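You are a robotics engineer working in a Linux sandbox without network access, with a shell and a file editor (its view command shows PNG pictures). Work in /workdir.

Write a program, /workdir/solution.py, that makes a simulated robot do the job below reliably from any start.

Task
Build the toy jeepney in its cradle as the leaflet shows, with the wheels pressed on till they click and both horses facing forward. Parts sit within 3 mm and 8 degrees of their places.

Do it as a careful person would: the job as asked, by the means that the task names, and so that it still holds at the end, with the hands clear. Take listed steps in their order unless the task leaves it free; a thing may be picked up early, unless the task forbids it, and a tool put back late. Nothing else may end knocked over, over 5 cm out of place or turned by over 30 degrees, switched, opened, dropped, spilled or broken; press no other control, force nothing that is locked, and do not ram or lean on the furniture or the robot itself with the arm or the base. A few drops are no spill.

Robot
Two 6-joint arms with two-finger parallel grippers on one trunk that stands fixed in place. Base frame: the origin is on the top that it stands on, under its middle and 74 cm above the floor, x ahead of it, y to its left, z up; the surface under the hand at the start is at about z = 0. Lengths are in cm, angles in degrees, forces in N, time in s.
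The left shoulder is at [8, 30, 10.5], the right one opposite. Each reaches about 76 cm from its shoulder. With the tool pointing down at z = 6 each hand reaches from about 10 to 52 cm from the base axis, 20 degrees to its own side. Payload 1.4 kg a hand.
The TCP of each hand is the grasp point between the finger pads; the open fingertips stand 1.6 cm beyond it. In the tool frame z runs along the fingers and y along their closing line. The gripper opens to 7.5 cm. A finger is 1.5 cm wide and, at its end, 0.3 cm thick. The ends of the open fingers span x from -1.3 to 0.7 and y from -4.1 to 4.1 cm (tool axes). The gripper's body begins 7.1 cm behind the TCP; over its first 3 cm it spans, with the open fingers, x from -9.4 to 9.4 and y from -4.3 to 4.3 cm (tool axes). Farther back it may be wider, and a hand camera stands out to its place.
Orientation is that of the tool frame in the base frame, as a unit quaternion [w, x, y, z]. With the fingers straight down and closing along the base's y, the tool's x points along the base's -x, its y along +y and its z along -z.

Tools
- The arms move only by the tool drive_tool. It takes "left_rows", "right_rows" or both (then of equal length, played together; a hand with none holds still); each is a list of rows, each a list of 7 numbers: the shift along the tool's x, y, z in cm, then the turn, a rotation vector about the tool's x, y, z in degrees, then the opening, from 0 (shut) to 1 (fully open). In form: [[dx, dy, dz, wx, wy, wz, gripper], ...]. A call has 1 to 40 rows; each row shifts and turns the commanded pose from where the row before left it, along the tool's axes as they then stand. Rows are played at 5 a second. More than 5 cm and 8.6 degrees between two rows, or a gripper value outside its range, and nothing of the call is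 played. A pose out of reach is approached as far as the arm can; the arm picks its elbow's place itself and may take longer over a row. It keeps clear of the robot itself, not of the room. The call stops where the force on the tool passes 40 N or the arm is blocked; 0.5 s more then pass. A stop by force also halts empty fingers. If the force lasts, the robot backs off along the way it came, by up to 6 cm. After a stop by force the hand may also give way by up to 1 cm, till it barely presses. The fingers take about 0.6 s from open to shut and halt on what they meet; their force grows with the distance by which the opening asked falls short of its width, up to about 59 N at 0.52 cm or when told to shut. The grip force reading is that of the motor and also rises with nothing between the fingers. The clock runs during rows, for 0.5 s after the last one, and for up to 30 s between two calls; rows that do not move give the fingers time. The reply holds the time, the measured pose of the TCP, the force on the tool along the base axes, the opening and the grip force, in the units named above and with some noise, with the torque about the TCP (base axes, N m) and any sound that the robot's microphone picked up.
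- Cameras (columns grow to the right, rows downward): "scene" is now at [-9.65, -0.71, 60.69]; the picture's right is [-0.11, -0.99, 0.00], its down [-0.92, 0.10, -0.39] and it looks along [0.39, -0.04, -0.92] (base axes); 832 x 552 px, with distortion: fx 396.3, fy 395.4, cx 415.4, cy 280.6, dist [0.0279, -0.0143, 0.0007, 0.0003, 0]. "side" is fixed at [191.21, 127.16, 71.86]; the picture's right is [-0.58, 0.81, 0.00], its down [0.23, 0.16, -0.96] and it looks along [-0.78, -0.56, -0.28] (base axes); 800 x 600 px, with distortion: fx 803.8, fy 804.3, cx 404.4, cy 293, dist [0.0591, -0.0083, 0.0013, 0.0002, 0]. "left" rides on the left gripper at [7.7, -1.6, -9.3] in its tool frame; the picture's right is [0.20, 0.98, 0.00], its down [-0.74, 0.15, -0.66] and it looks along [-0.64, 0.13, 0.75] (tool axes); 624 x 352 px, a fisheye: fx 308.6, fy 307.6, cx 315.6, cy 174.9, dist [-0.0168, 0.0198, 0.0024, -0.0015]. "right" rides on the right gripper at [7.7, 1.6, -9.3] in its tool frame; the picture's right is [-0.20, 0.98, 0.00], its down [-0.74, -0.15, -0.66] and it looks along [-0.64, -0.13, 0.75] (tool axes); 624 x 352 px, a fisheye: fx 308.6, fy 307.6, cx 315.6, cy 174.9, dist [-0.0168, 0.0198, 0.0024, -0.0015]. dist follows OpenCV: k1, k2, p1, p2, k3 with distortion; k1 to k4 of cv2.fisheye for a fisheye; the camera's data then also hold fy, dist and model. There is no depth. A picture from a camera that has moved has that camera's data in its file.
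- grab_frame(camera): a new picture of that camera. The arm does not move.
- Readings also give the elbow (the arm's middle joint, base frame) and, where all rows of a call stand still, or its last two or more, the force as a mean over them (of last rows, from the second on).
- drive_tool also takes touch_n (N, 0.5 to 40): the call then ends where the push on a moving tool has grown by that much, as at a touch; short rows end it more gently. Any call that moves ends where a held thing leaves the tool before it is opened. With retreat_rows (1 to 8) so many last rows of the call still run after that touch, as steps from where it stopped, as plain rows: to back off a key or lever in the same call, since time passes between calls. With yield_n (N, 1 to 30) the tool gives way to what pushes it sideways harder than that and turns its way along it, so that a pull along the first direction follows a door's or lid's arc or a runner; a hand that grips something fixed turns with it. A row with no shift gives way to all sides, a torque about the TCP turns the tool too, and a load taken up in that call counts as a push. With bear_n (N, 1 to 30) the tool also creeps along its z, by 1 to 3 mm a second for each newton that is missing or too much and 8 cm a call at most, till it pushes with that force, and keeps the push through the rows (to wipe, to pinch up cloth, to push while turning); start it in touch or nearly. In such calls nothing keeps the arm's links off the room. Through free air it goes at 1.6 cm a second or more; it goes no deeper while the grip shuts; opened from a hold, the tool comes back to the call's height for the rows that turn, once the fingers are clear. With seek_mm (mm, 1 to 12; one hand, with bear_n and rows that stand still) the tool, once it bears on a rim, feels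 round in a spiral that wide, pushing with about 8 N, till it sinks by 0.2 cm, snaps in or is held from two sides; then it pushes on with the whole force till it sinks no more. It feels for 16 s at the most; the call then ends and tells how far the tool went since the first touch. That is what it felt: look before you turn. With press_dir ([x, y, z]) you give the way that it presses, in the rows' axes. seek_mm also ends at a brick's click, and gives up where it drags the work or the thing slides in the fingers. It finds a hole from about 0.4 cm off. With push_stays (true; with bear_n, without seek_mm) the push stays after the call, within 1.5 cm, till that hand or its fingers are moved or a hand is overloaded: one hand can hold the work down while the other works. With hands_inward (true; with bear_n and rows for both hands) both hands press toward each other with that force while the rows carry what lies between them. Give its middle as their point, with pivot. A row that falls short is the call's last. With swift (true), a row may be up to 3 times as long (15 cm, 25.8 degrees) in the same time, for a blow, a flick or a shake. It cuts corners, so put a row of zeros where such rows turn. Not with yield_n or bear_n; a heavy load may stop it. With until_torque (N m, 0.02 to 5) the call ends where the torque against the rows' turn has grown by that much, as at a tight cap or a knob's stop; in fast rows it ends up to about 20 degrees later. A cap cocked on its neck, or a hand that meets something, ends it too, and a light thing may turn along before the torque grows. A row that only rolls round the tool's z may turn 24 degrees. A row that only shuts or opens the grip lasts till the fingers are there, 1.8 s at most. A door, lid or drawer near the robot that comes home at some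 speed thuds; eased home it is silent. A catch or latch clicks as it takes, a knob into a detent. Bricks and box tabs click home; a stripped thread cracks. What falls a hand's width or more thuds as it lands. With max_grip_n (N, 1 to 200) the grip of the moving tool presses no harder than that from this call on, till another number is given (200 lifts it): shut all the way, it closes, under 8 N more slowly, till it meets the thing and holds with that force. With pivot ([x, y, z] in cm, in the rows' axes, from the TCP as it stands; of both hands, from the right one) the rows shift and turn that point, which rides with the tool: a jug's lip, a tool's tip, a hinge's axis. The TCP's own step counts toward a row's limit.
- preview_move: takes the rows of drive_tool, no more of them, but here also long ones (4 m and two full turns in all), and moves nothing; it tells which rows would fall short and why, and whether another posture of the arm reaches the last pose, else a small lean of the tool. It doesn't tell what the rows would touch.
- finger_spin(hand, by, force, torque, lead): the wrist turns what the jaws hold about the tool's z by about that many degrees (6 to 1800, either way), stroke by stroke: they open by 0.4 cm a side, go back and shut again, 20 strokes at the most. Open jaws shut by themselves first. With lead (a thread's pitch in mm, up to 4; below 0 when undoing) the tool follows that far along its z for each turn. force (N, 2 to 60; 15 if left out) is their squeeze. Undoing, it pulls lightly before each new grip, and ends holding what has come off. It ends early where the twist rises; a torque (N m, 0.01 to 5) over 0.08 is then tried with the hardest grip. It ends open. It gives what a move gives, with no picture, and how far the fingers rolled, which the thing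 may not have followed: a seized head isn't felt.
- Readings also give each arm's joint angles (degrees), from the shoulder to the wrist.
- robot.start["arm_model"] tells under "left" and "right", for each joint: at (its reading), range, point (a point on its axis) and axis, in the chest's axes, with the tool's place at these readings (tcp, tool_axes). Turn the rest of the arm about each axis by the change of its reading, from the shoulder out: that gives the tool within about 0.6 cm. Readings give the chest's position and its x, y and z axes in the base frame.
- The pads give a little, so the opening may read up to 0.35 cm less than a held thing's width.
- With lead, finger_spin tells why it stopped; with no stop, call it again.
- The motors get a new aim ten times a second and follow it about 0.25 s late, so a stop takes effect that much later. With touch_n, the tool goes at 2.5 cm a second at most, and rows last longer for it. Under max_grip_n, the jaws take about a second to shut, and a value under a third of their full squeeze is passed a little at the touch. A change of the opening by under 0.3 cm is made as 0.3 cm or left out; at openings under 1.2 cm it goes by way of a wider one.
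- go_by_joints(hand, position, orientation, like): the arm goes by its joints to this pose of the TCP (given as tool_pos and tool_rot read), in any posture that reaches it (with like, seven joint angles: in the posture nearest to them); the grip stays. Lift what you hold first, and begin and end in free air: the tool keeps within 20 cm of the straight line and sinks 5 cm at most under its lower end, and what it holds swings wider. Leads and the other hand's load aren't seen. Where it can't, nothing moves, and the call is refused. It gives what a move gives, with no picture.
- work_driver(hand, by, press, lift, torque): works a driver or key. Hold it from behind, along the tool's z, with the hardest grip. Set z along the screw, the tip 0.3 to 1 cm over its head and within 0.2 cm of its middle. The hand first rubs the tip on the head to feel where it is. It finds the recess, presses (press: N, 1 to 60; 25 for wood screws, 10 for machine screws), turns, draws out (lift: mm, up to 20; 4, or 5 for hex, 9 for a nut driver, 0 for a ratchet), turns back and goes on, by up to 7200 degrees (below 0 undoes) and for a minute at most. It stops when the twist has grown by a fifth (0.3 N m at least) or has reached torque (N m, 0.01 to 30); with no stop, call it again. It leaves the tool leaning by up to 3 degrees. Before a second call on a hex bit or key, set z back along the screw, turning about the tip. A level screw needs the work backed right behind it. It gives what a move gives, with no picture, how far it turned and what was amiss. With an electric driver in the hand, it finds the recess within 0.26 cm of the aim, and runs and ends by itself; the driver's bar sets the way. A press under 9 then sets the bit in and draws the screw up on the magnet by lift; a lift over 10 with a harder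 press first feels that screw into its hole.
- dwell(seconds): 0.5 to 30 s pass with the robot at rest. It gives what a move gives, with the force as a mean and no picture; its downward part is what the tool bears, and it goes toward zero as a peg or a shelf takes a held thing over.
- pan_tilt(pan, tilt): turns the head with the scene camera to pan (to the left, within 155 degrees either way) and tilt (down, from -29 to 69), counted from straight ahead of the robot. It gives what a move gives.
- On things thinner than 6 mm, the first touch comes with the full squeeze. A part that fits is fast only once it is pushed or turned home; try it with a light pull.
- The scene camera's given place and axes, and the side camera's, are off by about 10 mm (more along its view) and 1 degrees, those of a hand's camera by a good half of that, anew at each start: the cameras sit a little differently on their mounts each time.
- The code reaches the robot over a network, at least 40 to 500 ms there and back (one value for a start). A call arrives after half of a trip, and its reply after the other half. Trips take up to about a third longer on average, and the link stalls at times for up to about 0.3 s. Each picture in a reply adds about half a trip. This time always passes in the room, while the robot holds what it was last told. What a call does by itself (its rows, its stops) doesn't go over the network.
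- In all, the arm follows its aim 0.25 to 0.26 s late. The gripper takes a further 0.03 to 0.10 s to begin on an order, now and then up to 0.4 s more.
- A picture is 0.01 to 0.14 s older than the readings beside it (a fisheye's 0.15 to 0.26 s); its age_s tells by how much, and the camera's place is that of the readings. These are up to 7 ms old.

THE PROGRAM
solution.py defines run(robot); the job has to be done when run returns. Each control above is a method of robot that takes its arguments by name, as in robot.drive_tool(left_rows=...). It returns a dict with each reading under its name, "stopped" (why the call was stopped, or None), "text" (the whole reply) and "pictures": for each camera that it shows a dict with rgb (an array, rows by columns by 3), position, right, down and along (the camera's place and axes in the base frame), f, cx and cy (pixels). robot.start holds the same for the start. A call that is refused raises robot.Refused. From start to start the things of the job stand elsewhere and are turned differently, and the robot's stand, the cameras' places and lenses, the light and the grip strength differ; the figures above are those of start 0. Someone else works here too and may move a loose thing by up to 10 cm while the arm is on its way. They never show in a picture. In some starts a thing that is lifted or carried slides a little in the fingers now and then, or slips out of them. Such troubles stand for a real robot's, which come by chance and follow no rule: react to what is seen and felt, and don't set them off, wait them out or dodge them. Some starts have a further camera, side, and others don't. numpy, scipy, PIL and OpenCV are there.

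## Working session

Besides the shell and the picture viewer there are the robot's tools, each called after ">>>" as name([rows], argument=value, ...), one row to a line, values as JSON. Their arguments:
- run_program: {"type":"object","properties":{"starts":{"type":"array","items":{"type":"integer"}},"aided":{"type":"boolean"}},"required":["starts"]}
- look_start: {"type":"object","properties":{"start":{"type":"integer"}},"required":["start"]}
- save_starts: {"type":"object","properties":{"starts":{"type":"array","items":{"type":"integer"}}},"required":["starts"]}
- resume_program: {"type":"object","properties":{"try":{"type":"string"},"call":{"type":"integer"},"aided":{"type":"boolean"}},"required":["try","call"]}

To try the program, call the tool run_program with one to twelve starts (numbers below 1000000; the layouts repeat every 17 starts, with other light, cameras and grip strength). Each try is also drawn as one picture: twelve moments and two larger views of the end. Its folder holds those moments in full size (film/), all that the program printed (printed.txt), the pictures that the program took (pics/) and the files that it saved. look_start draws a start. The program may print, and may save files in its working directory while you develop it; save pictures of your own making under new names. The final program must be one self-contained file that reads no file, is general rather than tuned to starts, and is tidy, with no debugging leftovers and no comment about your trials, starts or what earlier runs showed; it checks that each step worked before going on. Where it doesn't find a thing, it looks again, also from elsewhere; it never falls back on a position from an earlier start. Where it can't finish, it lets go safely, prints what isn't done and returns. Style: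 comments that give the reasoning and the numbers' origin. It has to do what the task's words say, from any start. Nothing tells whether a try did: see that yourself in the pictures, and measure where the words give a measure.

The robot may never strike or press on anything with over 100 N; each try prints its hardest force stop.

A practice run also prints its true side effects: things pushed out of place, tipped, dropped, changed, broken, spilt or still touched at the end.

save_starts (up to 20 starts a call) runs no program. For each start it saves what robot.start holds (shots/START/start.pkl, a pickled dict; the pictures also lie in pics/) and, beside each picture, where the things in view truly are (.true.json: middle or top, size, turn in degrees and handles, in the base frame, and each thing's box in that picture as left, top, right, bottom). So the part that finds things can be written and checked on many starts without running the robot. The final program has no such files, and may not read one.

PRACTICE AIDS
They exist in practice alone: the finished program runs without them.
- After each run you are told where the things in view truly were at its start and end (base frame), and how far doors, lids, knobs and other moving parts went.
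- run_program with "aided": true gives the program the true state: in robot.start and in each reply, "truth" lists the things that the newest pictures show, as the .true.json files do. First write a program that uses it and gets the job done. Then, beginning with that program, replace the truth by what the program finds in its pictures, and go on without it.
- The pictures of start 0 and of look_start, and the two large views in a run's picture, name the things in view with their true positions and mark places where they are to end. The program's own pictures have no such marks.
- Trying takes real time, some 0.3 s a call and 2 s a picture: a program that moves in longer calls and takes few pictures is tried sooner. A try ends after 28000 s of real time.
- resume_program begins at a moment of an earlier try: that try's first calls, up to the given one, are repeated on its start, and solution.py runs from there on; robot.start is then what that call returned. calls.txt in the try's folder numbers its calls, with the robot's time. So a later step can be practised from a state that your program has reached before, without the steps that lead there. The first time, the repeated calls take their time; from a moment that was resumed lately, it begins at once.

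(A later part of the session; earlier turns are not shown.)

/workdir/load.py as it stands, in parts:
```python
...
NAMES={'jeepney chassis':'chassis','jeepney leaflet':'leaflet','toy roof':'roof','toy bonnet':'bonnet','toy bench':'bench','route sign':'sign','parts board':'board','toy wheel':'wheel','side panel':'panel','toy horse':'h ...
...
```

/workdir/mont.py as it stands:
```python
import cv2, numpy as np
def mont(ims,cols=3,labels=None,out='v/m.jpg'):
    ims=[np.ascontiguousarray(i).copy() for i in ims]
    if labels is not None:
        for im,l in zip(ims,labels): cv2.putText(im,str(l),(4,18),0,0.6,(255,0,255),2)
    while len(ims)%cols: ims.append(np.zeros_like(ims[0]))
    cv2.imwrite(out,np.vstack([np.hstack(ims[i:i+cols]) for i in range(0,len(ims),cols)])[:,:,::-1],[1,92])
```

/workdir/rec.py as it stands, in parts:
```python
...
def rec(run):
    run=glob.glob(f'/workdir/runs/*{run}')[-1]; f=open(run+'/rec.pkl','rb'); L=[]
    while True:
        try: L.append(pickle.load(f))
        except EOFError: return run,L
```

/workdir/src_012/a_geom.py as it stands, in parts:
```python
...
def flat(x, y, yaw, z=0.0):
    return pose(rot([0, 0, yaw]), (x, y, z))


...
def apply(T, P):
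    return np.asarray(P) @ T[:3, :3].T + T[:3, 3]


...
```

```bash
cd /workdir; cat src/l_builder.py
```

```text
# ----------------------------------------------------------------------------------------------
# The work.
# ----------------------------------------------------------------------------------------------
JUST_GRIPPED = spread((0.06, 0.03, 0.05), (0.7, 1.5, 0.7))
JUST_LEFT = spread((0.12, 0.1, 0.18), (1.5, 2, 1.5))
CARRIED = spread((0.05, 0.005, 0.04), (0.1, 1, 0.1))
TOUCHED = spread((0.06, 0.06, 0), (0, 0, 0.4))      # the play of the chassis in its cradle
# Offsets tried in turn when a part lands on a rim, along and across the line of sight, in units of
# the play: 0.15 cm in a slot or on a peg, 0.22 cm on an axle.
HOPS = [(0, 0), (0, 0), (-1, 0), (1, 0), (0, 1), (0, -1), (-2, 0), (2, 0)]


class Builder(Scout):
    def __init__(self, robot):
        super().__init__(robot)
        self.failed = []

    # ---- Taking a part ----

    def sight(self, arm, part):
        """Makes sure that the part, and the board that it may be in, are where they were."""
        before, found = part.pose, self.look(arm, part)
        for thing in part.chain:
            if found[thing] is False and thing is not self.chassis:
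                thing.lost = True
                raise Setback(f"the {thing.kind} is not where it was")
        if np.linalg.norm(untwist(inv(before) @ part.pose) / spread(2.5, 25)) > 1:
            raise Setback(f"the {part.kind} has been moved")

    def approach(self, arm, part, aim, opening):
        """Goes to the pose aim(), which follows the part. A part that may have been moved or is
        known only roughly is first looked at from higher up."""
        doubt = np.trace(self.world.belief.doubt(self.world.belief.between(arm.hand, part)[1])[:3, :3])
        if part.holder is None or doubt > 0.4 ** 2:
            for higher in (shift(5 * UP) @ aim(), shift(2 * UP) @ aim() @ shift(0, 0, -5)):
                q, room = arm.hand.posture(higher)
                if room > 0 and Space(self.world, arm.hand, max(opening, 4)).clearance(q)[0] > 1:
                    arm.travel(q, max(opening, 4))
                    self.sight(arm, part)
                    break
        q, room = arm.hand.posture(aim())
        if room < -1 * DEG:
            raise Setback("out of reach")
        arm.travel(q, opening)
        self.sight(arm, part)

    def pick(self, move):
        arm, part, opening = self.use(move.hand), move.part, move.width + SPARE_TO_TAKE

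        def aim(back=0):
            return part.pose @ move.grip @ move.skew @ shift(0, 0, -back)
        self.approach(arm, part, lambda: arm.stood_off(aim()), opening)
        arm.settle(arm.stood_off(aim()), 0.6)
        arm.glide(aim(STAND_OFF / 2))
        self.sight(arm, part)
        arm.settle(aim(STAND_OFF / 2), 0.3)
        if arm.glide(aim(), 0.7) or arm.miss(aim()) > 0.8:
            arm.glide(arm.stood_off(aim()))
            raise Setback(f"something is in the way of the {part.kind}")
        arm.open_to(0)
        trace("gripped", self, arm, move)
        # The pads give a little. A horse that is taken lengthwise may be met at its nose or its chest.
        if abs(arm.width - move.width + 0.1) > (0.75 if part.kind == "horse" and move.width > 1 else 0.4):
            arm.let_go(opening)
            part.loosen(NUDGED[0])
            part.lost = not self.look(arm, part)[part]
            raise Setback(f"the fingers did not close on the {part.kind}")
        arm.held_width = arm.width
        askew = spread((0.15, 0, 0.15), (0, 4, 0)) * np.linalg.norm(rotvec(move.skew[:3, :3])) / (15 * DEG)
        part.gripped_by(arm.hand, move.grip, JUST_GRIPPED + askew)
        if np.linalg.norm(arm.reply[arm.name + "_ft_force"]) > 9:
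            arm.relax()
        arm.glide(shift(LIFT) @ arm.hand.pose, 0.5)
        self.look(arm, part)

    def drag(self, part):
        """Draws a far part nearer, pressing on its edge with about 4 N."""
        hand = min(self.arms, key=lambda hand: np.linalg.norm(part.pose[:3, 3] - hand.links.foot))
        plan = plan_drag(self.world, hand, part)
        if plan is None:
            raise Setback(f"the {part.kind} cannot be reached")
        (touch, pull), arm = plan, self.use(hand)
        trace("drag", (part.pose @ touch)[:3, 3], pull, untwist(touch))
        self.approach(arm, part, lambda: shift(2.5 * UP + 1.5 * unit(pull)) @ part.pose @ touch, 0)
        arm.glide(shift(0.8 * UP) @ part.pose @ touch)
        self.sight(arm, part)
        arm.settle(shift(0.6 * UP) @ part.pose @ touch, 0.2)
        down = arm.line_to(part.pose @ touch, 0.4)
        along = arm.line_to(shift(pull) @ part.pose @ touch, 0.6, down[-1])
        up = arm.line_to(shift(pull + 3 * UP) @ part.pose @ touch, 1.0, along[-1])
        arm.play(down + [arm.leading(T, -4 * UP) for T in down[-1:] * 3 + along] + up)
        part.local, part.lost = shift(pull) @ part.local, True

    # ---- Setting it down ----

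    def turned_to_suit(self, arm, seat):
        """The seat, with the held part turned the way that suits the hand best; None if none does."""
        part = arm.load
        turns = same_looking_turns(part.kind)
        cost = pose_costs(Space(self.world, arm.hand, OPEN, [part], other_parked=True),
                          seat_pose(seat) @ turns @ inv(part.local), arm.width + SPARE_TO_LEAVE, way_out_of(seat))
        return seat._replace(local=seat.local @ turns[cost.argmin()]) if np.isfinite(cost.min()) else None

    def place(self, arm, seat):
        """Brings the held part into the seat, looking and feeling; it is still held at the end."""
        part, watch = arm.load, [arm.load] + [seat.holder] * (seat.holder is not None)
        way = unit(way_out_of(seat))
        on_axle = abs(way @ UP) < 0.5
        depth, play = (1.05, 0.22) if on_axle else (0.8, 0.15)      # how far it goes in, and its play
        # The camera sees a panel edge-on and can't tell well where its ends are. So it goes in toe
        # first, slides up to the slot's end and then lowers its heel, as one does by hand.
        toe_first = part.kind == "panel" and seat.holder is self.chassis
        toe = np.array([7.46 * np.sign(part.local[0, 0]) * toe_first, 0, 0])
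        heel_up = shift(toe - 0.5 * unit(toe)) @ pose(rot(3 * DEG * np.cross(UP, unit(toe)))) @ shift(-toe)

        def aim(gap, hop=(0, 0), stance=heel_up):
            """The tool's pose with the part `gap` cm short of its seat."""
            sight = unit(np.cross(way, np.cross(seat_pose(seat)[:3, 3] - arm.hand.camera.pose[:3, 3], way)))
            aside = play * (hop[0] * sight + hop[1] * np.cross(way, sight))
            return shift(gap * way + aside) @ seat_pose(seat) @ stance @ inv(part.local)

        def short():
            return (apply(part.pose, toe) - apply(seat_pose(seat), toe)) @ way

        def lower(to, hop, stance):
            """Goes down in short steps, so as not to press hard on a rim; False if held up."""
            for _ in range(4):
                before, step = short(), min(short() - to, 0.33)
                if step < 0.12 or -way @ arm.reply[arm.name + "_ft_force"] < -12:
                    break
                arm.glide(aim(before - step, hop, stance), 0.2)
                trace("seated", self, arm, seat)
                if before - short() < step / 3:
                    break
            return short() < to + 0.27
        q, room = arm.hand.postures(np.array([shift(up * UP) @ aim(gap) for gap, up in ((depth + 1, 0.8), (1.5, 3), (1.5, 0))]))
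        arm.travel(q[np.argmax(np.minimum(Space(self.world, arm.hand, arm.width).clearance(q), 0.4) - (room < 0))])
        part.loosen(CARRIED)
        self.look(arm, *watch)
        if seat.holder is None:
            arm.glide(aim(0.5), 0.7)
            arm.settle(aim(0.5), 0.2)
            arm.glide(aim(-0.05), 0.25)
            return
        for hop in HOPS:
            arm.glide(aim(depth + 0.35, hop), 0.6)
            self.look(arm, *watch)
            arm.settle(aim(depth + 0.3, hop), 0.11)
            trace("hover", self, arm, seat)
            arm.glide(aim(depth - 0.45, hop), 0.2)
            trace("seated", self, arm, seat)
            if on_axle:
                if self.press(arm, -way, short):
                    return
            elif toe_first:
                if lower(0.2, hop, heel_up):
                    slide = arm.line_to(shift(seat_pose(seat)[:3, :3] @ unit(toe) * 0.8) @ arm.hand.pose, 0.25)
                    arm.play(slide + arm.line_to(aim(0.25, hop, shift(0.3 * unit(toe))), 0.2, slide[-1]))
                    trace("seated", self, arm, seat)
                    if lower(-0.05, hop, np.eye(4)):
                        return
            elif lower(-0.05, hop, np.eye(4)):
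                return
            arm.glide(shift((depth + 0.35 - short()) * way) @ arm.hand.pose, 0.5)
            part.loosen(CARRIED)
            seat.holder.loosen(TOUCHED)
        raise Setback(f"the {part.kind} does not go into its place")

    def press(self, arm, way, short):
        """Pushes a wheel along its axle, harder and harder, until it is heard to click. If the first
        push leaves it far short, the axle has missed the bore."""
        unloaded, clicks = arm.reading, arm.clicks
        for newtons in (10, 16, 22, 28, 34):
            stopped = arm.lean(newtons, way, unloaded)
            trace("press", newtons, short(), untwist(inv(unloaded) @ arm.reading) / spread(1, 1))
            if stopped or arm.clicks > clicks or not -1.2 < short() < 0.8 - newtons / 30:
                break
        arm.relax()
        return arm.clicks > clicks

    def release(self, arm, seat):
        """Lets go, draws back, and tells whether the part sits in its seat."""
        part, clicked = arm.load, abs(way_out_of(seat) @ UP) < 0.5
        if seat.holder is None:
            part.hand_to(None, spread((0.1, 0.1, 0.15), 2))
        else:
            part.put(seat.holder, seat.local, IN_SLOT if clicked else JUST_LEFT)
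            seat.holder.loosen(TOUCHED)
        arm.let_go(arm.width + SPARE_TO_LEAVE + 0.1)
        if clicked:
            self.look(arm)
            return True
        return self.sits(part, seat, arm.shoot())

    def sits(self, part, seat, shot):
        """Whether the part is seen in its seat with all its foot down. A long part may rest on a rim
        with one end, 0.74 cm up; if this picture can't rule that out, others are taken."""
        foot, seen, eyes = np.vstack(part.shape.solids[0][:2])[::2] * (1, 1, 0), False, []
        for last in (False, False, True):
            seen = bool(self.study(shot, part)[part]) or seen
            trace("left", self, part, seat)
            if seen and seat.holder is None:
                return True
            if seen:
                T, rows = self.world.belief.between(seat.holder, part)
                off = np.abs(apply(inv(seat.local) @ T, foot) - foot)
                heights = np.c_[np.tile(UP, (len(foot), 1)), np.cross(foot, UP)] @ rows
                doubt = 1.5 * np.sqrt(self.world.belief.doubt(heights).diagonal())
                trace("corners", off[:, 2], doubt, off[:, :2].max(0))
                if (off[:, 2] + doubt * (not last)).max() < 0.37 and off[:, :2].mean(0).max() < 0.27:
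                    step = untwist(inv(seat.local) @ T)
                    part.put(seat.holder, seat.local @ flat(step[0], step[1], step[5]), IN_SLOT)
                    return True
            if not last:
                eyes.append(shot.hand.camera.pose[:3, 3])
                shot = self.view(apply(part.pose, part.shape.centre), [part], eyes)
        part.lost = not seen
        return False

    # ---- The steps ----

    def carry_out(self, move):
        """Makes a move; gives the seat in which the part then sits."""
        trace("move", self, move)
        arm, part = self.arms[move.hand], move.part
        self.failed.append(move)        # until it has worked
        if arm.load is not part:
            self.pick(move)
        turned = self.turned_to_suit(arm, move.seat)
        if turned is None:
            raise Setback(f"the {part.kind} sits in the fingers otherwise than planned")
        self.place(arm, turned)
        if not self.release(arm, turned):
            raise Setback(f"the {part.kind} does not sit right")
        self.failed.pop()
        return move.seat

    def in_the_way(self, part, seat):
        """The waiting part, nearest first, without which this one could be taken and set in place."""
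        places = np.array([part.pose[:3, 3], seat_pose(seat)[:3, 3]])

        def distance(thing):
            return cKDTree(apply(thing.pose, thing.shape.skin)).query(places)[0].min()
        near = sorted((thing for thing in self.world.things if thing.known and thing.kind in FACES and thing is not part
                       and thing.holder in (None, *self.boards.values()) and distance(thing) < 16), key=distance)

        def possible(without):
            planner = Planner(self.world, part, without)
            return np.isfinite(planner.take.min() + planner.leaves(seat).min())
        if near and not possible(()) and possible(near):
            return next((thing for thing in near if possible([thing])), near[0])
        return None

    def take_stock(self, needed):
        for thing in self.world.things:
            if not thing.known and all(link.known for link in thing.chain[:-1]):
                if thing in needed or thing not in self.missing:
                    self.search(thing)
                if thing in needed and not thing.known:
                    raise Setback(f"the {thing.kind} was not found")

    def advance(self, part, seat):
        """Does the next thing that brings the part nearer to its seat. True once it sits there."""
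        held = next((arm.load for arm in self.arms.values() if arm.load), None)
        if held is None:
            self.take_stock(part.chain + seat.holder.chain)
        places = [seat_pose(seat)[:3, 3], part.pose[:3, 3]]
        if held in (None, part):
            move = Planner(self.world, part, failed=self.failed).next_move(seat)
            if np.isfinite(move.cost):
                return self.carry_out(move) is seat
        other = held or self.in_the_way(part, seat)
        move = other and Planner(self.world, other, keep_off=places, failed=self.failed).to_stop()
        if move and np.isfinite(move.cost):
            self.carry_out(move)
        elif held is None and part.holder is None:
            self.drag(part)
        else:
            raise Setback(f"there is no way to bring the {part.kind} to its place")
        return False

    def mount(self, part, seat):
        reason = "it took too many moves"
        for _ in range(10):
            try:
                if self.advance(part, seat):
                    return
            except Setback as setback:
                reason = str(setback)
                trace("SETBACK", reason)
        raise Setback(reason)

    def steps(self):
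        """The leaflet's steps: each part with its seat."""
        def on(holder, x, y, z):
            return Seat(holder, shift(x, y, z), LIFT)
        chassis, stock = self.chassis, self.stock
        steps = [(stock[side][k], Seat(chassis, flat(x, side * 5.05, (1 - side) * np.pi / 2, AXLE_Z), np.array([0, side * 1.5, 0])))
                 for side in (1, -1) for k, x in enumerate(AXLES_X)]
        steps += [(bench, on(chassis, 5.7, side * 1.95, DECK)) for bench, side in zip(self.benches, SIDES)]
        steps += [(stock[1][4], on(chassis, -4.41, 0, DECK)), (self.bonnet, on(chassis, -8.7, 0, DECK))]
        steps += [(stock[side][2], on(chassis, 4.2, side * 3.54, DECK)) for side in SIDES]
        steps += [(self.roof, on(chassis, 3.3, 0, 10.41)), (self.sign, on(self.roof, -7.25, 0, 1.16))]
        return steps + [(stock[side][3], on(self.bonnet, -1.79, side * 1.6, 3.31)) for side in SIDES]
```

```bash
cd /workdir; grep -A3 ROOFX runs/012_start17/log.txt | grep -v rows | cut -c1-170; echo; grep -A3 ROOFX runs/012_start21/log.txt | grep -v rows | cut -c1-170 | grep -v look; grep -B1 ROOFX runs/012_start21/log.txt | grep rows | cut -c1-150
```

```text
ROOFX 0
 147  324.4  30.6m   seated 0.08 0.01 0.16 | 0.1 -0.2 0.1 in hand 1.91 -0.02 2.50 | -0.1 -159.9 0.8
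 148  324.4  30.7m   look hand 0.75/0.5/512, roof 0.51/0.5/1030, left board 0.79/0.8/208, right board 0.85/2.6/283 || true 3.3 -0.1 12.2 yaw -1 err 0.11 0.04 -0.07
ROOFX 0.5
 149  326.7  30.8m   seated 0.51 0.10 0.18 | 0.3 -0.1 0.1 in hand 1.90 0.03 2.52 | 0.5 -157.0 1.9
 150  326.7  30.8m   look hand 0.76/0.5/515, roof 0.48/0.6/1023, left board 0.78/0.6/196, right board 0.81/1.5/260 || true 3.6 -0.1 12.2 yaw 0 err 0.15 0.14 -0.06
ROOFX 1
 151  329.2  31.0m   seated 1.47 0.12 0.15 | 0.1 -1.0 0.0 in hand 1.94 0.03 2.43 | 0.3 -154.3 2.1
 152  329.2  31.0m   look hand 0.85/0.5/510, roof! 0.17/0.7/1012, left board 0.69/0.9/181, right board 0.79/0.9/219 || true 4.5 -0.0 12.2 yaw 0 err 0.22 0.13 -0.14
ROOFX 0
 153  332.2  31.2m   seated 1.13 -0.08 0.18 | -0.1 -2.0 -0.1 in hand 1.94 0.03 2.43 | 0.3 -154.3 2.1
 154  332.2  31.3m   look hand 0.84/0.5/518, roof! 0.14/1.7/1012, left board 0.67/1.8/182, right board 0.72/3.3/217 || true 4.2 0.1 12.2 yaw -1 err 0.25 -0.05 -0.14
ROOFX -0.5
 155  335.4  31.5m   seated 0.50 0.03 0.21 | 0.1 -2.1 -0.0 in hand 1.94 0.03 2.44 | 0.3 -154.3 2.1
 156  335.4  31.5m   look hand 0.84/0.5/519, roof! 0.16/2.0/1008, left board 0.66/1.4/192, right board 0.78/1.9/236 || true 3.5 0.0 12.2 yaw -1 err 0.25 0.06 -0.12
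ROOFX -1
 157  338.3  31.7m   seated -0.12 0.00 0.21 | -0.0 -1.8 -0.1 in hand 1.94 0.03 2.44 | 0.3 -154.3 2.1
 158  338.3  31.8m   look hand 0.83/0.5/521, roof 0.45/0.5/1051, left board 0.75/1.2/173, right board 0.78/0.4/243 || true 3.1 0.0 12.2 yaw -1 err -0.09 -0.00 0.02
ROOFX 0
 159  341.4  31.9m   seated -0.37 -0.10 0.09 | -0.5 0.9 0.0 in hand 2.06 0.01 2.22 | -0.2 -149.4 1.2
 160  341.4  32.0m   look hand 0.87/0.4/510, roof 0.44/0.4/1046, left board 0.73/1.1/178, right board 0.82/0.5/238 || true 3.0 -0.0 12.0 yaw -1 err -0.06 -0.06 -0.02

ROOFX 0
 137  309.7  28.7m   seated 0.00 -0.04 0.06 | 0.1 -0.1 -0.0 in hand 1.84 -0.01 2.54 | -0.6 -159.6 0.9
ROOFX 0.5
 139  312.3  28.9m   seated 0.25 0.03 0.01 | -0.0 0.6 0.2 in hand 1.84 -0.01 2.55 | -0.6 -159.6 0.9
ROOFX 1
 141  315.0  29.3m   seated 1.17 0.02 0.13 | -0.1 0.1 0.0 in hand 1.83 -0.01 2.55 | -0.6 -159.6 0.9
ROOFX 0
 143  318.1  29.6m   seated 0.11 0.10 0.04 | 0.4 -0.1 -0.0 in hand 1.83 -0.01 2.55 | -0.6 -159.6 0.9
ROOFX -0.5
 145  320.8  29.8m   seated -0.25 0.08 0.09 | 0.2 -0.6 -0.1 in hand 1.83 -0.01 2.55 | -0.5 -159.5 0.9
ROOFX -1
 147  324.1  30.1m   seated -0.31 0.07 0.20 | 0.3 -1.5 0.1 in hand 1.83 -0.01 2.55 | -0.5 -159.5 0.9
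ROOFX 0
 149  326.6  30.4m   seated -0.11 -0.05 0.11 | -0.6 -0.1 -0.2 in hand 1.83 -0.01 2.55 | -0.5 -159.4 0.9
 137  309.7  28.7m l rows 2  lag -0.42 0.18 0.40 | 0.3 -0.4 -0.1 F -5 2 0 w 3.92  
 139  312.3  28.9m l rows 4  lag -0.67 0.15 0.40 | 0.3 -1.1 0.1 F -7 2 0 w 3.92  
 141  315.0  29.3m l rows 5  lag -0.51 0.10 0.40 | 0.2 -1.2 0.2 F -5 3 -0 w 3.92  
 143  318.1  29.6m l rows 6  lag -0.45 -0.02 0.35 | 0.7 -1.2 -0.0 F 5 -1 6 w 3.92  
 145  320.8  29.8m l rows 4  lag -0.24 -0.10 0.30 | 0.9 -0.6 -0.2 F 5 -3 5 w 3.92  
 147  324.1  30.1m l rows 5  lag 0.38 -0.19 0.21 | 1.2 0.8 -0.3 F 5 -3 5 w 3.92  
 149  326.6  30.4m l rows 3  lag 0.29 -0.15 0.29 | 0.6 0.9 -0.3 F -5 1 -2 w 3.92  
```

```bash
cd /workdir; awk '/MOVE sign/,/CHECKPOINT 12/' runs/012_start18/log.txt | grep -v ' rows ' | cut -c1-230 | head -70
```

```text
 202  433.6  34.4m MOVE sign left cost 6.2 grip 0.00 0.54 2.43 | 110.4 110.4 -29.6 skew -8 0 0 to roof
 204  445.5  34.8m   look hand 0.67/0.4/684, sign 0.79/1.3/111, chassis 0.48/1.7/635, right board 0.81/2.2/254, roof 0.43/1.6/998, bonnet 0.78/1.0/36, bench! 0.04/0.3/80, bench! 0.03/0.1/324, panel! 0.06/0.4/52, windscreen 0.56/2.
 206  449.4  35.0m   look hand 0.63/0.6/875, sign 0.72/1.7/242, chassis! 0.31/1.0/847, right board 0.72/1.5/407, roof! 0.34/1.3/451, panel! 0.18/0.5/523, windscreen 0.49/0.6/50, panel 0.57/1.0/814 || true 5.8 -8.6 1.3 yaw 100 err 
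 208  453.5  35.2m   look hand 0.63/0.7/818, sign 0.68/2.2/266, chassis! 0.27/1.1/829, right board 0.65/1.9/419, roof! 0.09/0.6/35, panel! 0.25/0.9/172, panel 0.51/1.4/836 || true 5.8 -8.6 1.3 yaw 100 err -0.06 -0.05 0.02
 210  459.3  35.4m   gripped 0.61 of 0.66 off -0.08 0.06 0.00 | -0.1 0.1 -0.1
 212  461.3  35.6m   look hand 0.68/0.6/806, sign 0.66/0.9/189, chassis! 0.30/1.0/847, right board 0.79/1.6/281, panel! 0.15/1.1/313, panel 0.56/0.8/874 || true 5.8 -8.6 2.7 yaw 104 err 0.01 0.00 -0.02
 214  468.4  36.0m   look hand 0.65/0.4/834, sign 0.69/0.5/173, roof 0.60/1.8/1207, left board 0.50/1.5/206, bonnet 0.57/1.6/304 || true -4.1 0.0 15.5 yaw -179 err -0.02 -0.00 0.03
 216  471.9  36.3m   look hand 0.70/0.4/826, sign 0.65/0.4/171, roof 0.50/1.0/1403, left board! 0.29/1.0/173, bonnet 0.53/1.4/304 || true -4.1 0.0 14.1 yaw -179 err -0.03 -0.02 -0.03
 218  476.7  36.5m   hover -0.05 -0.02 1.14 | 0.1 -0.0 -0.3 in hand 0.80 -0.00 2.36 | -109.6 -110.2 30.1
 219  478.7  36.6m   seated 0.08 0.08 0.54 | 0.0 0.1 -0.3 in hand 0.80 -0.00 2.36 | -109.6 -110.2 30.1
 220  480.2  36.8m   seated 0.11 0.01 0.45 | -0.2 0.3 -0.3 in hand 0.80 -0.00 2.36 | -109.6 -110.2 30.1
 223  483.1  37.0m   look hand 0.72/0.4/826, sign 0.66/0.3/173, roof 0.53/1.6/1419, left board! 0.27/0.5/178, bonnet 0.52/1.4/302 || true -4.1 0.0 14.1 yaw -180 err -0.01 -0.03 0.01
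 224  486.9  37.2m   hover 0.04 0.02 1.12 | 0.2 0.0 0.3 in hand 0.81 -0.00 2.35 | -109.3 -110.0 30.3
 225  488.9  37.3m   seated 0.03 0.03 0.50 | 0.1 0.6 0.1 in hand 0.81 -0.00 2.35 | -109.3 -110.0 30.3
 226  490.4  37.5m   seated 0.06 -0.18 0.38 | -0.4 0.2 -0.2 in hand 0.81 -0.00 2.35 | -109.3 -110.0 30.3
 229  493.6  37.8m   look hand 0.65/0.4/824, sign 0.67/0.7/178, roof 0.51/1.0/1437, left board! 0.28/0.8/177, bonnet 0.53/1.7/305 || true -4.2 -0.1 14.2 yaw -180 err -0.05 -0.06 -0.02
 232  500.1  38.0m   hover -0.04 0.15 1.04 | -0.1 0.2 -0.1 in hand 0.82 -0.00 2.34 | -109.0 -109.8 30.9
 233  502.0  38.2m   seated 0.08 0.09 0.53 | -0.0 -0.2 0.0 in hand 0.82 -0.00 2.34 | -109.0 -109.8 30.9
 234  503.6  38.3m   seated 0.08 0.08 0.48 | -0.1 -0.1 0.0 in hand 0.82 -0.00 2.34 | -109.0 -109.8 30.9
 237  506.4  38.5m   look hand 0.70/0.4/824, sign 0.67/0.2/169, roof 0.52/2.0/1460, left board! 0.28/0.5/180, bonnet 0.50/1.6/309 || true -4.0 0.0 14.0 yaw -180 err -0.06 0.04 0.00
 239  511.7  38.7m   hover 0.08 -0.14 1.12 | 0.1 0.0 0.0 in hand 0.82 -0.00 2.33 | -109.0 -109.8 30.9
 240  513.7  38.8m   seated 0.16 -0.29 0.48 | -0.0 -0.3 -0.1 in hand 0.82 -0.00 2.33 | -109.0 -109.8 30.9
 241  515.2  38.9m   seated 0.18 -0.37 0.41 | -0.6 0.0 -0.4 in hand 0.82 -0.00 2.33 | -109.0 -109.8 30.9
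 244  518.1  39.2m   look hand 0.69/0.4/833, sign 0.59/0.7/177, roof 0.51/1.3/1414, left board! 0.29/1.0/185, bonnet 0.53/1.4/298 || true -4.3 0.0 14.0 yaw -180 err 0.02 -0.01 0.05
 244  518.1  39.2m   hover 0.15 0.09 1.12 | 0.2 0.1 0.1 in hand 0.83 -0.00 2.31 | -108.6 -109.5 31.4
 245  522.4  39.3m   seated 0.16 -0.05 0.58 | 0.4 -0.2 0.8 in hand 0.83 -0.00 2.31 | -108.6 -109.5 31.4
 246  524.0  39.5m   seated 0.14 -0.04 0.49 | -0.4 0.5 -0.1 in hand 0.83 -0.00 2.31 | -108.6 -109.5 31.4
 249  526.9  39.7m   look hand 0.63/0.4/829, sign 0.65/0.4/141, roof 0.54/1.7/1464, left board! 0.30/0.8/163, bonnet 0.51/1.8/307 || true -3.8 0.1 14.1 yaw -180 err 0.00 -0.05 -0.02
 252  533.6  40.0m   hover -0.08 -0.04 1.06 | 0.2 -0.2 -0.1 in hand 0.85 -0.00 2.31 | -108.4 -109.2 31.7
 253  535.5  40.1m   seated 0.00 -0.06 0.54 | -0.3 -0.1 -0.3 in hand 0.85 -0.00 2.31 | -108.4 -109.2 31.7
 254  537.1  40.2m   seated -0.14 -0.17 0.12 | -0.2 -0.3 0.1 in hand 0.85 -0.00 2.31 | -108.4 -109.2 31.7
 255  538.6  40.4m   seated -0.11 -0.08 -0.04 | -0.1 0.3 -0.0 in hand 0.85 -0.00 2.31 | -108.4 -109.2 31.7
 257  541.0  40.5m   look hand 0.81/0.4/931, roof 0.56/0.9/1443, sign 0.68/1.3/105, left board! 0.28/0.5/193, bonnet 0.52/1.1/291 || true -3.9 0.2 12.9 yaw 179 err -0.03 -0.07 -0.01
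 257  541.0  40.5m   LEFT sign -0.14 -0.02 -0.04 | -0.5 -0.1 -0.6
 257  541.0  40.5m    corners 0.02 0.07 0.02 0.07 0.09 0.09 0.09 0.09 0.16 0.02
CHECKPOINT 12 call 257
```

```bash
cd /workdir; awk '/MOVE sign/,/CHECKPOINT 12/' runs/012_start18/log.txt | grep -v ' look ' | sed 's/in hand.*//' | cut -c1-130 | sed -n 8,75p
```

```text
 211  461.3  35.5m l rows 5  lag 0.12 -0.21 -0.09 | 0.4 -0.1 0.2 F -1 0 -2 w 0.61  
 213  468.4  35.9m l rows 18  lag 0.13 -0.01 -0.03 | 0.1 -0.0 0.1 F 2 0 2 w 0.61  
 215  471.9  36.2m l rows 4  lag 0.04 0.08 0.00 | 0.2 0.1 0.2 F 2 -0 1 w 0.61  
 217  475.4  36.4m l rows 2  lag 0.18 0.06 -0.13 | 0.3 0.0 0.4 F 3 -1 2 w 0.61  
 218  476.7  36.5m l rows 2  lag 0.23 0.11 -0.11 | 0.2 -0.0 0.1 F -3 1 -2 w 0.61  
 218  476.7  36.5m   hover -0.05 -0.02 1.14 | 0.1 -0.0 -0.3 
 219  478.7  36.6m l rows 5  lag 0.23 0.04 0.11 | 0.0 -0.0 -0.1 F 2 -0 4 w 0.61  
 219  478.7  36.6m   seated 0.08 0.08 0.54 | 0.0 0.1 -0.3 
 220  480.2  36.8m l rows 3  lag 0.31 -0.08 0.34 | -0.4 0.2 -0.1 F 1 1 14 w 0.61  
 220  480.2  36.8m   seated 0.11 0.01 0.45 | -0.2 0.3 -0.3 
 221  481.8  36.9m l rows 3  lag 0.14 0.01 -0.02 | -0.2 0.2 -0.2 F -1 -1 -3 w 0.61  
 222  483.1  36.9m l rows 2  lag 0.18 0.07 -0.01 | 0.0 0.4 -0.2 F -2 1 -2 w 0.61  
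 224  486.9  37.2m l rows 2  lag 0.17 0.03 0.01 | 0.2 0.2 0.1 F 2 -0 1 w 0.61  
 224  486.9  37.2m   hover 0.04 0.02 1.12 | 0.2 0.0 0.3 
 225  488.9  37.3m l rows 5  lag 0.21 0.00 0.19 | -0.3 0.1 0.5 F 3 -0 9 w 0.61  
 225  488.9  37.3m   seated 0.03 0.03 0.50 | 0.1 0.6 0.1 
 226  490.4  37.5m l rows 3  lag 0.45 -0.06 0.29 | -0.6 0.5 0.4 F -0 -4 18 w 0.61  
 226  490.4  37.5m   seated 0.06 -0.18 0.38 | -0.4 0.2 -0.2 
 227  492.0  37.6m l rows 3  lag 0.25 0.06 -0.18 | -0.1 0.2 0.3 F -3 -0 -4 w 0.61  
 228  493.6  37.7m l rows 3  lag 0.24 -0.03 -0.06 | 0.1 0.3 -0.3 F -2 1 -2 w 0.61  
 230  497.4  37.9m l rows 2  lag 0.13 -0.05 0.03 | 0.3 -0.2 -0.3 F 2 -0 2 w 0.61  
 231  498.7  38.0m l rows 2  lag 0.11 0.06 -0.05 | -0.0 0.0 -0.1 F 2 -1 2 w 0.61  
 232  500.1  38.0m l rows 2  lag 0.06 0.07 -0.10 | -0.2 0.1 -0.1 F 1 -0 -1 w 0.61  
 232  500.1  38.0m   hover -0.04 0.15 1.04 | -0.1 0.2 -0.1 
 233  502.0  38.2m l rows 5  lag 0.18 -0.01 0.03 | -0.0 0.2 -0.1 F 1 -0 4 w 0.61  
 233  502.0  38.2m   seated 0.08 0.09 0.53 | -0.0 -0.2 0.0 
 234  503.6  38.3m l rows 3  lag 0.37 -0.09 0.24 | 0.1 0.3 -0.2 F 2 0 12 w 0.61  
 234  503.6  38.3m   seated 0.08 0.08 0.48 | -0.1 -0.1 0.0 
 235  505.1  38.4m l rows 3  lag 0.21 0.12 -0.07 | 0.0 0.4 -0.2 F -2 0 -2 w 0.61  
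 236  506.4  38.4m l rows 2  lag 0.14 0.17 -0.09 | -0.1 0.3 0.2 F 0 -1 -2 w 0.61  
 238  510.4  38.7m l rows 2  lag 0.19 0.23 -0.03 | -0.2 0.2 0.5 F 1 -1 -1 w 0.61  
 239  511.7  38.7m l rows 2  lag 0.20 0.18 -0.01 | -0.2 0.0 0.5 F 3 -1 2 w 0.61  
 239  511.7  38.7m   hover 0.08 -0.14 1.12 | 0.1 0.0 0.0 
 240  513.7  38.8m l rows 5  lag 0.38 0.06 0.04 | 0.1 0.1 0.3 F 2 -3 9 w 0.61  
 240  513.7  38.8m   seated 0.16 -0.29 0.48 | -0.0 -0.3 -0.1 
 241  515.2  38.9m l rows 3  lag 0.67 -0.09 0.17 | -0.1 0.7 0.0 F 0 -2 18 w 0.61  
 241  515.2  38.9m   seated 0.18 -0.37 0.41 | -0.6 0.0 -0.4 
 242  516.8  39.0m l rows 3  lag 0.32 0.05 -0.15 | -0.0 0.5 -0.1 F -1 0 -3 w 0.61  
 243  518.1  39.1m l rows 2  lag 0.19 0.08 -0.16 | -0.2 0.8 -0.3 F -1 1 -2 w 0.61  
 244  518.1  39.2m   hover 0.15 0.09 1.12 | 0.2 0.1 0.1 
 245  522.4  39.3m l rows 5  lag 0.38 0.11 -0.00 | 0.3 0.4 0.3 F 2 -2 4 w 0.61  
 245  522.4  39.3m   seated 0.16 -0.05 0.58 | 0.4 -0.2 0.8 
 246  524.0  39.5m l rows 3  lag 0.52 0.12 0.19 | -0.1 0.8 0.5 F -1 -1 13 w 0.61  
 246  524.0  39.5m   seated 0.14 -0.04 0.49 | -0.4 0.5 -0.1 
 247  525.5  39.6m l rows 3  lag 0.23 0.08 -0.20 | -0.0 0.7 0.4 F -3 1 -1 w 0.61  
 248  526.9  39.6m l rows 2  lag 0.32 0.23 -0.21 | -0.3 0.6 0.7 F -2 0 -2 w 0.61  
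 250  530.9  39.9m l rows 2  lag 0.18 0.23 -0.19 | -0.2 0.2 0.5 F 3 -0 2 w 0.61  
 251  532.2  40.0m l rows 2  lag 0.09 0.18 -0.13 | -0.1 -0.2 0.3 F -0 0 -1 w 0.61  
 252  533.6  40.0m l rows 2  lag 0.09 0.12 -0.17 | 0.0 -0.4 0.1 F 3 1 1 w 0.61  
 252  533.6  40.0m   hover -0.08 -0.04 1.06 | 0.2 -0.2 -0.1 
 253  535.5  40.1m l rows 5  lag 0.18 -0.02 -0.00 | -0.0 -0.1 -0.2 F 3 -1 5 w 0.61  
 253  535.5  40.1m   seated 0.00 -0.06 0.54 | -0.3 -0.1 -0.3 
 254  537.1  40.2m l rows 3  lag 0.25 -0.01 -0.17 | 0.3 0.1 -0.3 F -1 -0 -1 w 0.61  
 254  537.1  40.2m   seated -0.14 -0.17 0.12 | -0.2 -0.3 0.1 
 255  538.6  40.4m l rows 3  lag 0.29 -0.05 -0.17 | 0.0 0.3 -0.2 F 2 1 5 w 0.61  
 255  538.6  40.4m   seated -0.11 -0.08 -0.04 | -0.1 0.3 -0.0 
 256  541.0  40.5m l rows 7  lag 0.20 0.03 -0.20 | 0.0 0.5 -0.2 F -2 1 -3 w 1.41  
 257  541.0  40.5m   LEFT sign -0.14 -0.02 -0.04 | -0.5 -0.1 -0.6
 257  541.0  40.5m    corners 0.02 0.07 0.02 0.07 0.09 0.09 0.09 0.09 0.16 0.02
CHECKPOINT 12 call 257
```

```bash
cd /workdir; for s in 17 21 22; do echo == $s; awk '/MOVE sign/,/CHECKPOINT 12/' runs/012_start$s/log.txt | grep -v ' rows ' | sed 's/in hand.*//; s/look.*||/look/' | cut -c1-130 | grep -E 'MOVE|hover|seated|LEFT|SETB|look' | tail -n +5| head -40; done
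```

```text
== 17
 172  366.8  33.3m   look true 1.8 8.1 2.7 yaw -104 err -0.07 0.03 -0.00
 174  373.6  33.7m   look true -4.0 0.7 15.4 yaw 181 err -0.08 0.03 0.10
 176  375.8  33.8m   look true -4.1 0.0 13.9 yaw 179 err -0.03 0.08 0.05
 177  377.8  33.9m   hover -0.01 -0.01 1.08 | -0.1 0.1 -0.4 
 178  379.4  34.0m   seated -0.03 -0.30 0.58 | -0.5 -0.0 -0.0 
 179  380.8  34.1m   seated -0.01 -0.24 0.48 | -1.2 -0.4 0.4 
 182  383.0  34.3m   look true -4.1 0.1 13.9 yaw 180 err -0.09 -0.03 0.07
 184  385.9  34.4m   hover -0.05 -0.00 1.05 | 0.1 0.2 -0.2 
 185  387.5  34.5m   seated -0.12 -0.12 0.61 | -0.1 0.5 -0.2 
 186  388.7  34.6m   seated -0.14 -0.15 0.50 | -0.6 0.3 0.2 
 187  389.9  34.6m   seated -0.15 -0.14 0.43 | -0.4 -0.5 0.1 
 190  392.1  34.9m   look true -3.9 0.2 13.9 yaw 180 err -0.09 -0.01 0.08
 193  395.9  35.1m   hover -0.01 0.21 1.13 | -0.1 0.1 -0.0 
 194  397.5  35.2m   seated -0.17 -0.05 0.59 | -0.6 -0.2 -0.2 
 195  398.9  35.3m   seated -0.18 -0.04 0.50 | -0.7 -0.1 0.1 
 198  401.1  35.4m   look true -4.0 0.0 13.9 yaw 181 err -0.14 -0.01 0.06
 199  403.0  35.5m   hover 0.04 -0.12 1.05 | -0.1 0.1 -0.2 
 200  404.6  35.6m   seated -0.12 -0.36 0.58 | 0.0 0.3 0.0 
 201  406.0  35.7m   seated -0.10 -0.24 0.48 | -0.6 0.1 0.2 
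 204  408.2  35.9m   look true -4.0 -0.1 14.0 yaw 181 err -0.11 0.04 0.11
 204  408.2  35.9m   hover 0.13 -0.01 1.18 | -0.2 -0.1 -0.0 
 205  410.9  36.0m   seated 0.08 0.09 0.42 | -0.1 0.2 0.0 
 206  412.1  36.0m   seated 0.09 0.02 0.19 | -0.1 0.1 -0.1 
 207  413.3  36.1m   seated 0.09 -0.07 0.12 | -0.1 -0.2 -0.0 
 209  415.3  36.3m   look true -3.7 -0.1 12.9 yaw 181 err -0.19 0.05 0.01
 209  415.3  36.3m   LEFT sign 0.14 0.04 -0.02 | -1.0 0.4 0.1
== 21
 162  354.3  31.7m   look true 6.6 -8.5 3.0 yaw -13 err -0.11 -0.13 0.06
 164  359.2  32.0m   look true -4.2 0.1 15.6 yaw 0 err -0.09 0.09 0.06
 166  361.9  32.1m   look true -4.2 0.2 14.0 yaw 0 err -0.16 0.06 0.07
 169  367.2  32.4m   hover 0.03 -0.03 1.08 | 0.1 0.0 0.1 
 170  369.1  32.5m   seated 0.02 -0.01 0.67 | -0.5 0.0 0.0 
 171  370.5  32.5m   seated 0.07 -0.33 0.60 | -1.2 0.2 0.4 
 174  373.1  32.7m   look true -4.0 0.1 13.9 yaw 0 err -0.13 0.17 0.08
 174  373.1  32.7m   hover -0.08 -0.01 1.11 | 0.1 0.3 -0.3 
 175  376.9  32.9m   seated 0.09 -0.15 0.66 | -0.7 -0.2 -0.0 
 176  378.4  32.9m   seated 0.05 -0.21 0.57 | -0.8 -0.1 0.2 
 179  381.0  33.1m   look true -4.1 -0.0 14.0 yaw 0 err -0.08 0.06 0.02
 179  381.0  33.1m   hover -0.01 0.17 1.15 | 0.2 0.1 -0.0 
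 180  384.8  33.3m   seated 0.10 -0.03 0.65 | -0.7 -0.3 0.3 
 181  386.2  33.4m   seated 0.06 -0.10 0.60 | -0.9 -0.0 0.5 
 184  388.8  33.6m   look true -3.7 -0.1 13.8 yaw 0 err -0.16 0.16 0.02
 186  393.6  33.8m   hover 0.04 -0.10 1.07 | 0.3 0.0 -0.3 
 187  395.4  33.9m   seated 0.10 -0.44 0.69 | -0.7 -0.3 0.4 
 188  397.1  34.0m   seated -0.00 -0.49 0.63 | -1.2 -0.0 0.2 
 191  399.7  34.2m   look true -4.2 0.3 13.8 yaw 0 err -0.11 0.01 0.07
 193  404.2  34.4m   hover 0.20 0.07 1.08 | 0.2 0.1 -0.0 
 194  406.0  34.5m   seated 0.25 -0.21 0.68 | -0.8 0.0 0.3 
 195  407.4  34.6m   seated 0.20 -0.32 0.62 | -1.0 -0.1 0.4 
 198  410.0  34.9m   look true -3.8 0.0 13.9 yaw 0 err -0.11 0.12 0.05
 201  415.7  35.2m   hover -0.11 -0.01 1.07 | 0.2 0.0 -0.2 
 202  417.5  35.3m   seated -0.16 0.01 0.48 | 0.0 0.1 -0.2 
 203  419.0  35.3m   seated -0.18 -0.01 0.18 | -0.0 -0.2 0.1 
 204  420.4  35.4m   seated -0.15 -0.33 0.10 | -1.0 0.2 0.4 
 205  421.8  35.5m   seated -0.17 -0.24 0.11 | -0.7 0.3 0.3 
 207  424.6  35.8m   look true -3.8 0.1 12.9 yaw 0 err -0.12 0.15 -0.06
 207  424.6  35.8m   LEFT sign -0.11 -0.01 -0.04 | -0.3 -0.3 1.0
 207  424.6  36.4m    SETBACK the bench cannot be reached
 207  424.6  36.9m    SETBACK the bench cannot be reached
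 207  424.6  37.4m    SETBACK the bench cannot be reached
 207  424.6  37.9m    SETBACK the bench cannot be reached
 207  424.6  38.4m    SETBACK the bench cannot be reached
 207  424.6  38.8m    SETBACK the bench cannot be reached
 207  424.6  39.4m    SETBACK the bench cannot be reached
 207  424.6  39.9m    SETBACK the bench cannot be reached
 207  424.6  40.4m    SETBACK the bench cannot be reached
 207  424.6  40.8m    SETBACK the bench cannot be reached
== 22
 228  455.6  34.1m   look true -8.5 -23.2 3.4 yaw -101 err -0.06 0.04 0.14
 230  461.7  34.4m   look true -3.9 -0.5 15.6 yaw 0 err -0.12 0.12 -0.06
 232  465.0  34.7m   look true -4.0 0.2 14.1 yaw 1 err -0.12 0.11 -0.10
 234  468.8  34.8m   hover -0.07 -0.03 1.11 | 0.1 0.1 -0.0 
 235  470.4  34.9m   seated 0.07 0.06 0.56 | -0.4 0.1 -0.3 
 236  471.7  35.0m   seated 0.02 0.07 0.49 | -0.3 0.0 -0.3 
 239  474.1  35.3m   look true -4.0 0.1 14.0 yaw 1 err -0.11 0.05 -0.10
 239  474.1  35.3m   hover 0.02 0.00 1.02 | -0.1 -0.3 -0.2 
 240  477.4  35.4m   seated 0.13 -0.05 0.54 | -0.1 0.2 0.3 
 241  478.7  35.5m   seated 0.05 0.06 0.47 | -0.1 0.3 0.1 
 244  481.0  35.7m   look true -4.1 -0.0 14.0 yaw 1 err -0.08 0.04 0.00
 245  484.0  35.8m   hover 0.01 0.08 1.13 | -0.1 0.1 -0.1 
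 246  485.7  35.9m   seated 0.09 0.28 0.54 | 0.4 -0.4 0.2 
 247  487.0  36.0m   seated 0.09 0.27 0.49 | 0.2 0.0 0.0 
 250  489.4  36.3m   look true -4.0 -0.0 14.1 yaw 1 err -0.21 0.12 -0.10
 251  492.1  36.4m   hover 0.02 -0.14 1.11 | 0.0 -0.1 0.2 
 252  493.8  36.5m   seated 0.11 -0.27 0.50 | 0.0 -0.2 -0.1 
 253  495.1  36.6m   seated 0.02 -0.15 0.44 | -0.3 0.4 -0.5 
 256  497.6  36.8m   look true -4.3 0.2 13.9 yaw 1 err -0.06 0.01 -0.05
 259  502.7  37.1m   hover 0.20 0.03 1.19 | 0.0 0.0 -0.1 
 260  504.6  37.2m   seated 0.18 0.11 0.50 | 0.1 -0.1 -0.0 
 261  505.9  37.3m   seated 0.23 0.01 0.42 | 0.1 -0.1 0.1 
 264  508.3  37.5m   look true -3.7 0.1 14.2 yaw 1 err -0.10 0.07 -0.09
 265  511.2  37.6m   hover -0.15 -0.06 1.13 | -0.1 0.1 0.4 
 266  512.9  37.6m   seated -0.13 -0.01 0.37 | -0.0 -0.1 0.0 
 267  514.2  37.7m   seated -0.02 -0.06 0.14 | -0.0 -0.1 -0.0 
 268  515.5  37.8m   seated -0.10 0.05 0.09 | -0.1 -0.0 -0.2 
 270  518.8  38.0m   look true -3.6 0.1 12.9 yaw 1 err -0.16 0.07 -0.10
 270  518.8  38.0m   LEFT sign -0.14 0.02 -0.08 | -0.2 -0.1 -0.0
```

```bash
cd /workdir; cat rec.py load.py | head -70; ls runs | tr '\n' ' '
```

```text
import pickle,glob
def rec(run):
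    run=glob.glob(f'/workdir/runs/*{run}')[-1]; f=open(run+'/rec.pkl','rb'); L=[]
    while True:
        try: L.append(pickle.load(f))
        except EOFError: return run,L
import glob,pickle,time,os,sys
TR={'print':False,'log':[]}
def trace(what,*a):
    if 'hook' in TR: TR['hook'](what,*a)
for f in sorted(glob.glob('/workdir/src/*.py')): exec(compile(open(f).read(),f,'exec'))
np.set_printoptions(precision=2,suppress=True,linewidth=170)
from mont import mont
def draw(world,shot,scale=1,crop=None,gam=.8,scene=None):
    if scene is None:
        shot.hand.stand_at(shot.q,shot.width); scene=world.scene(shot.hand)
    im=cv2.resize((255*np.clip(shot.view.image/255.,0,1)**gam).astype(np.uint8),None,fx=scale,fy=scale,interpolation=cv2.INTER_CUBIC)
    for j in range(len(scene)):
        e=Edges(shot.view,[scene[j]]+scene[:j]+scene[j+1:],3/scale,2000)
        q=np.rint((e.pixels+.5)*scale-.5).astype(int); im[q[:,1],q[:,0]]=(255,0,255)
    if crop: x,y,w,h=[int(c*scale) for c in crop]; im=im[y:y+h,x:x+w]
    return im
NAMES={'jeepney chassis':'chassis','jeepney leaflet':'leaflet','toy roof':'roof','toy bonnet':'bonnet','toy bench':'bench','route sign':'sign','parts board':'board','toy wheel':'wheel','side panel':'panel','toy horse':'horse','windscreen':'windscreen'}
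def survey(s):
    start=pickle.load(open(f'/workdir/shots/{s%17}/start.pkl','rb'))
    _,L=pickle.load(open(sorted(glob.glob(f'/workdir/runs/00[678]_start{s}/log.pkl'))[-1],'rb'))
    tr={}
    for h,r,g in L:
        for t in g['truth']: tr[NAMES.get(t['name']),tuple(t['centre'])]=t
    W=World(start); shots=[]
    for h,r,g in L:
        H=W.hands[h]; shots.append(Shot(H,H.links.inverse(quaternion_pose(r,h))[0][0],r[h+'_width'],View(g['pictures'][h])))
    return W,shots,tr
def true_world(s):
    """World with true poses"""
    import lay
    start=pickle.load(open(f'/workdir/shots/{s}/start.pkl','rb')); tr={}
    for t in lay.things(s): tr[NAMES.get(t['name']),tuple(t['centre'])]=t
    for f in glob.glob(f'/workdir/runs/00[467]_start{s}/log.pkl'):
        L=pickle.load(open(f,'rb'))
        for x in (L[1] if isinstance(L,tuple) else L):
            for t in x[-1].get('truth',[]): tr[NAMES.get(t['name']),tuple(t['centre'])]=t
    W=World(start); z=spread(.01,.01)
    for h,H in W.hands.items(): H.stand_at(np.radians([0,-20,90,80,0,0]),7.5)
    g=lambda k:[t for (kk,_),t in tr.items() if kk==k]
    t=g('chassis')[0]; C=flat(*t['centre'][:2],t['yaw']*DEG); W.add('chassis').put(None,C,z)
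    for t in g('panel'):
        side=1 if apply(inv(C),t['centre'])[1]>0 else -1
        b=W.add('left board' if side>0 else 'right board'); b.put(None,flat(*t['centre'][:2],t['yaw']*DEG)@shift(4,-4*side,0),z)
        for k,T,_ in board_slots(side)[:5 if side>0 else 4]: W.add(k).put(b,T,z)
    for t in g('leaflet')[:1]: W.add('leaflet').put(None,flat(*t['centre'][:2],(t['yaw']+90)*DEG),z)
    if not g('leaflet'): W.add('leaflet').put(None,C@shift(28,-2,0),z)
    for k in ('bench','bonnet','roof','sign'):
        for t in g(k): W.add(k).put(None,flat(*t['centre'][:2],t['yaw']*DEG,.8*(k=='sign' and s==5)),z)
    return W
002_start10 003_start10 004_start10 005_start10 006_start0 006_start13 006_start5 006_start6 007_start1 007_start11 007_start12 007_start14 007_start15 007_start16 007_start2 007_start3 007_start4 007_start7 007_start8 007_start9 008_start10 008_start7 009_start10 009_start7 010_start10 010_start7 011_start0 011_start1 011_start10 011_start13 011_start16 011_start2 011_start3 011_start4 011_start5 011_start6 011_start7 011_start8 012_start17 012_start18 012_start19 012_start20 012_start21 012_start22 012_start25 012_start26 012_start30 012_start31 012_start33 012_start37 
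```

```bash
cd /workdir; cat > t30.py <<'E'
from load import *
from rec import rec
import collections
out=collections.defaultdict(list)
for d in sorted(glob.glob('runs/01[1-9]_start*')):
    if not os.path.exists(d+'/rec.pkl'): continue
    _,L=rec(d[5:]); last={}
    for k,a,r in L:
        for t in r.get('truth',[]):
            n=NAMES.get(t['name'])
            if n in('chassis','roof','bonnet','sign','windscreen'): last[n]=t
            if n in('horse','bench','panel') and 'chassis' in last:
                c=last['chassis']; p=apply(inv(flat(*c['centre'][:2],c['yaw']*DEG)),t['centre'])
                if abs(p[2]-{'horse':10.0,'bench':5.9,'panel':7.9}[n])<.06 and abs(p[1])<4: last[n,p[1]>0]=t
    F=lambda t:flat(*t['centre'][:2],t['yaw']*DEG)
    for n,t in last.items():
        k=n if isinstance(n,str) else n[0]
        par={'sign':'roof','horse':'bonnet'}.get(k,'chassis')
        if k=='chassis' or par not in last: continue
        p=apply(inv(F(last[par])),t['centre'])
        if abs(p[2]-{'horse':10.0,'bench':5.9,'panel':7.9,'windscreen':7.9,'bonnet':6.8,'roof':11.9,'sign':12.9}[k])<.11: out[n].append(p[:2])
for n,v in out.items(): print(n,np.mean(v,0),np.std(v,0),len(v)); 
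print(np.array(out['sign']).T)
for k in('chassis','roof','bonnet','horse'): print(k,SHAPES[k].centre,SHAPES[k].hi.max(0)-SHAPES[k].lo.min(0))
print([ (t['name'],t.get('size')) for t in L[0][2]['truth']])
E
export OMP_NUM_THREADS=1 OPENBLAS_NUM_THREADS=1; time python t30.py
```

```text
roof [3.23 0.06] [0.12 0.07] 7
sign [-7.08  0.01] [0.01 0.04] 6
('panel', np.False_) [ 4.19 -3.53] [0.04 0.05] 9
('panel', np.True_) [4.19 3.57] [0.05 0.05] 11
windscreen [-4.37 -0.01] [0.06 0.04] 10
bonnet [-8.73 -0.01] [0.06 0.07] 14
('bench', np.False_) [ 5.69 -1.91] [0.05 0.05] 14
('bench', np.True_) [5.7  1.95] [0.05 0.05] 11
('horse', np.False_) [-1.94 -1.6 ] [0.04 0.05] 8
('horse', np.True_) [-1.93  1.61] [0.03 0.04] 9
[[-7.07 -7.1  -7.07 -7.1  -7.07 -7.07]
 [ 0.    0.1  -0.02 -0.02  0.    0.  ]]
chassis [0.05 0.   2.81] [26.72 10.8   5.62]
roof [0.03 0.   1.46] [17.94  8.58  2.92]
bonnet [-0.09  0.    2.01] [ 7.32 11.18  4.02]
horse [-0.14  0.    1.76] [3.12 0.76 3.52]
[('side panel', [15.0, 0.7, 6.2]), ('toy horse', [3.0, 0.8, 3.6]), ('toy bench', [10.0, 1.6, 2.2]), ('side panel', [15.0, 0.7, 6.2]), ('toy horse', [3.0, 0.8, 3.6]), ('toy bench', [10.0, 1.6, 2.2]), ('windscreen', [0.7, 6.1, 6.2]), ('toy bonnet', [7.2, 11.2, 4.0]), ('toy roof', [18.0, 8.7, 2.9]), ('route sign', [0.7, 5.2, 2.6]), ('toy wheel', [4.4, 4.4, 1.4]), ('toy wheel', [4.4, 4.4, 1.4]), ('toy wheel', [4.4, 4.4, 1.4]), ('toy wheel', [4.4, 4.4, 1.4]), ('jeepney chassis', [27.0, 9.2, 3.6]), ('parts board', [13.0, 25.0, 1.5])]
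real	0m11.169s
user	0m4.525s
sys	0m1.820s
```

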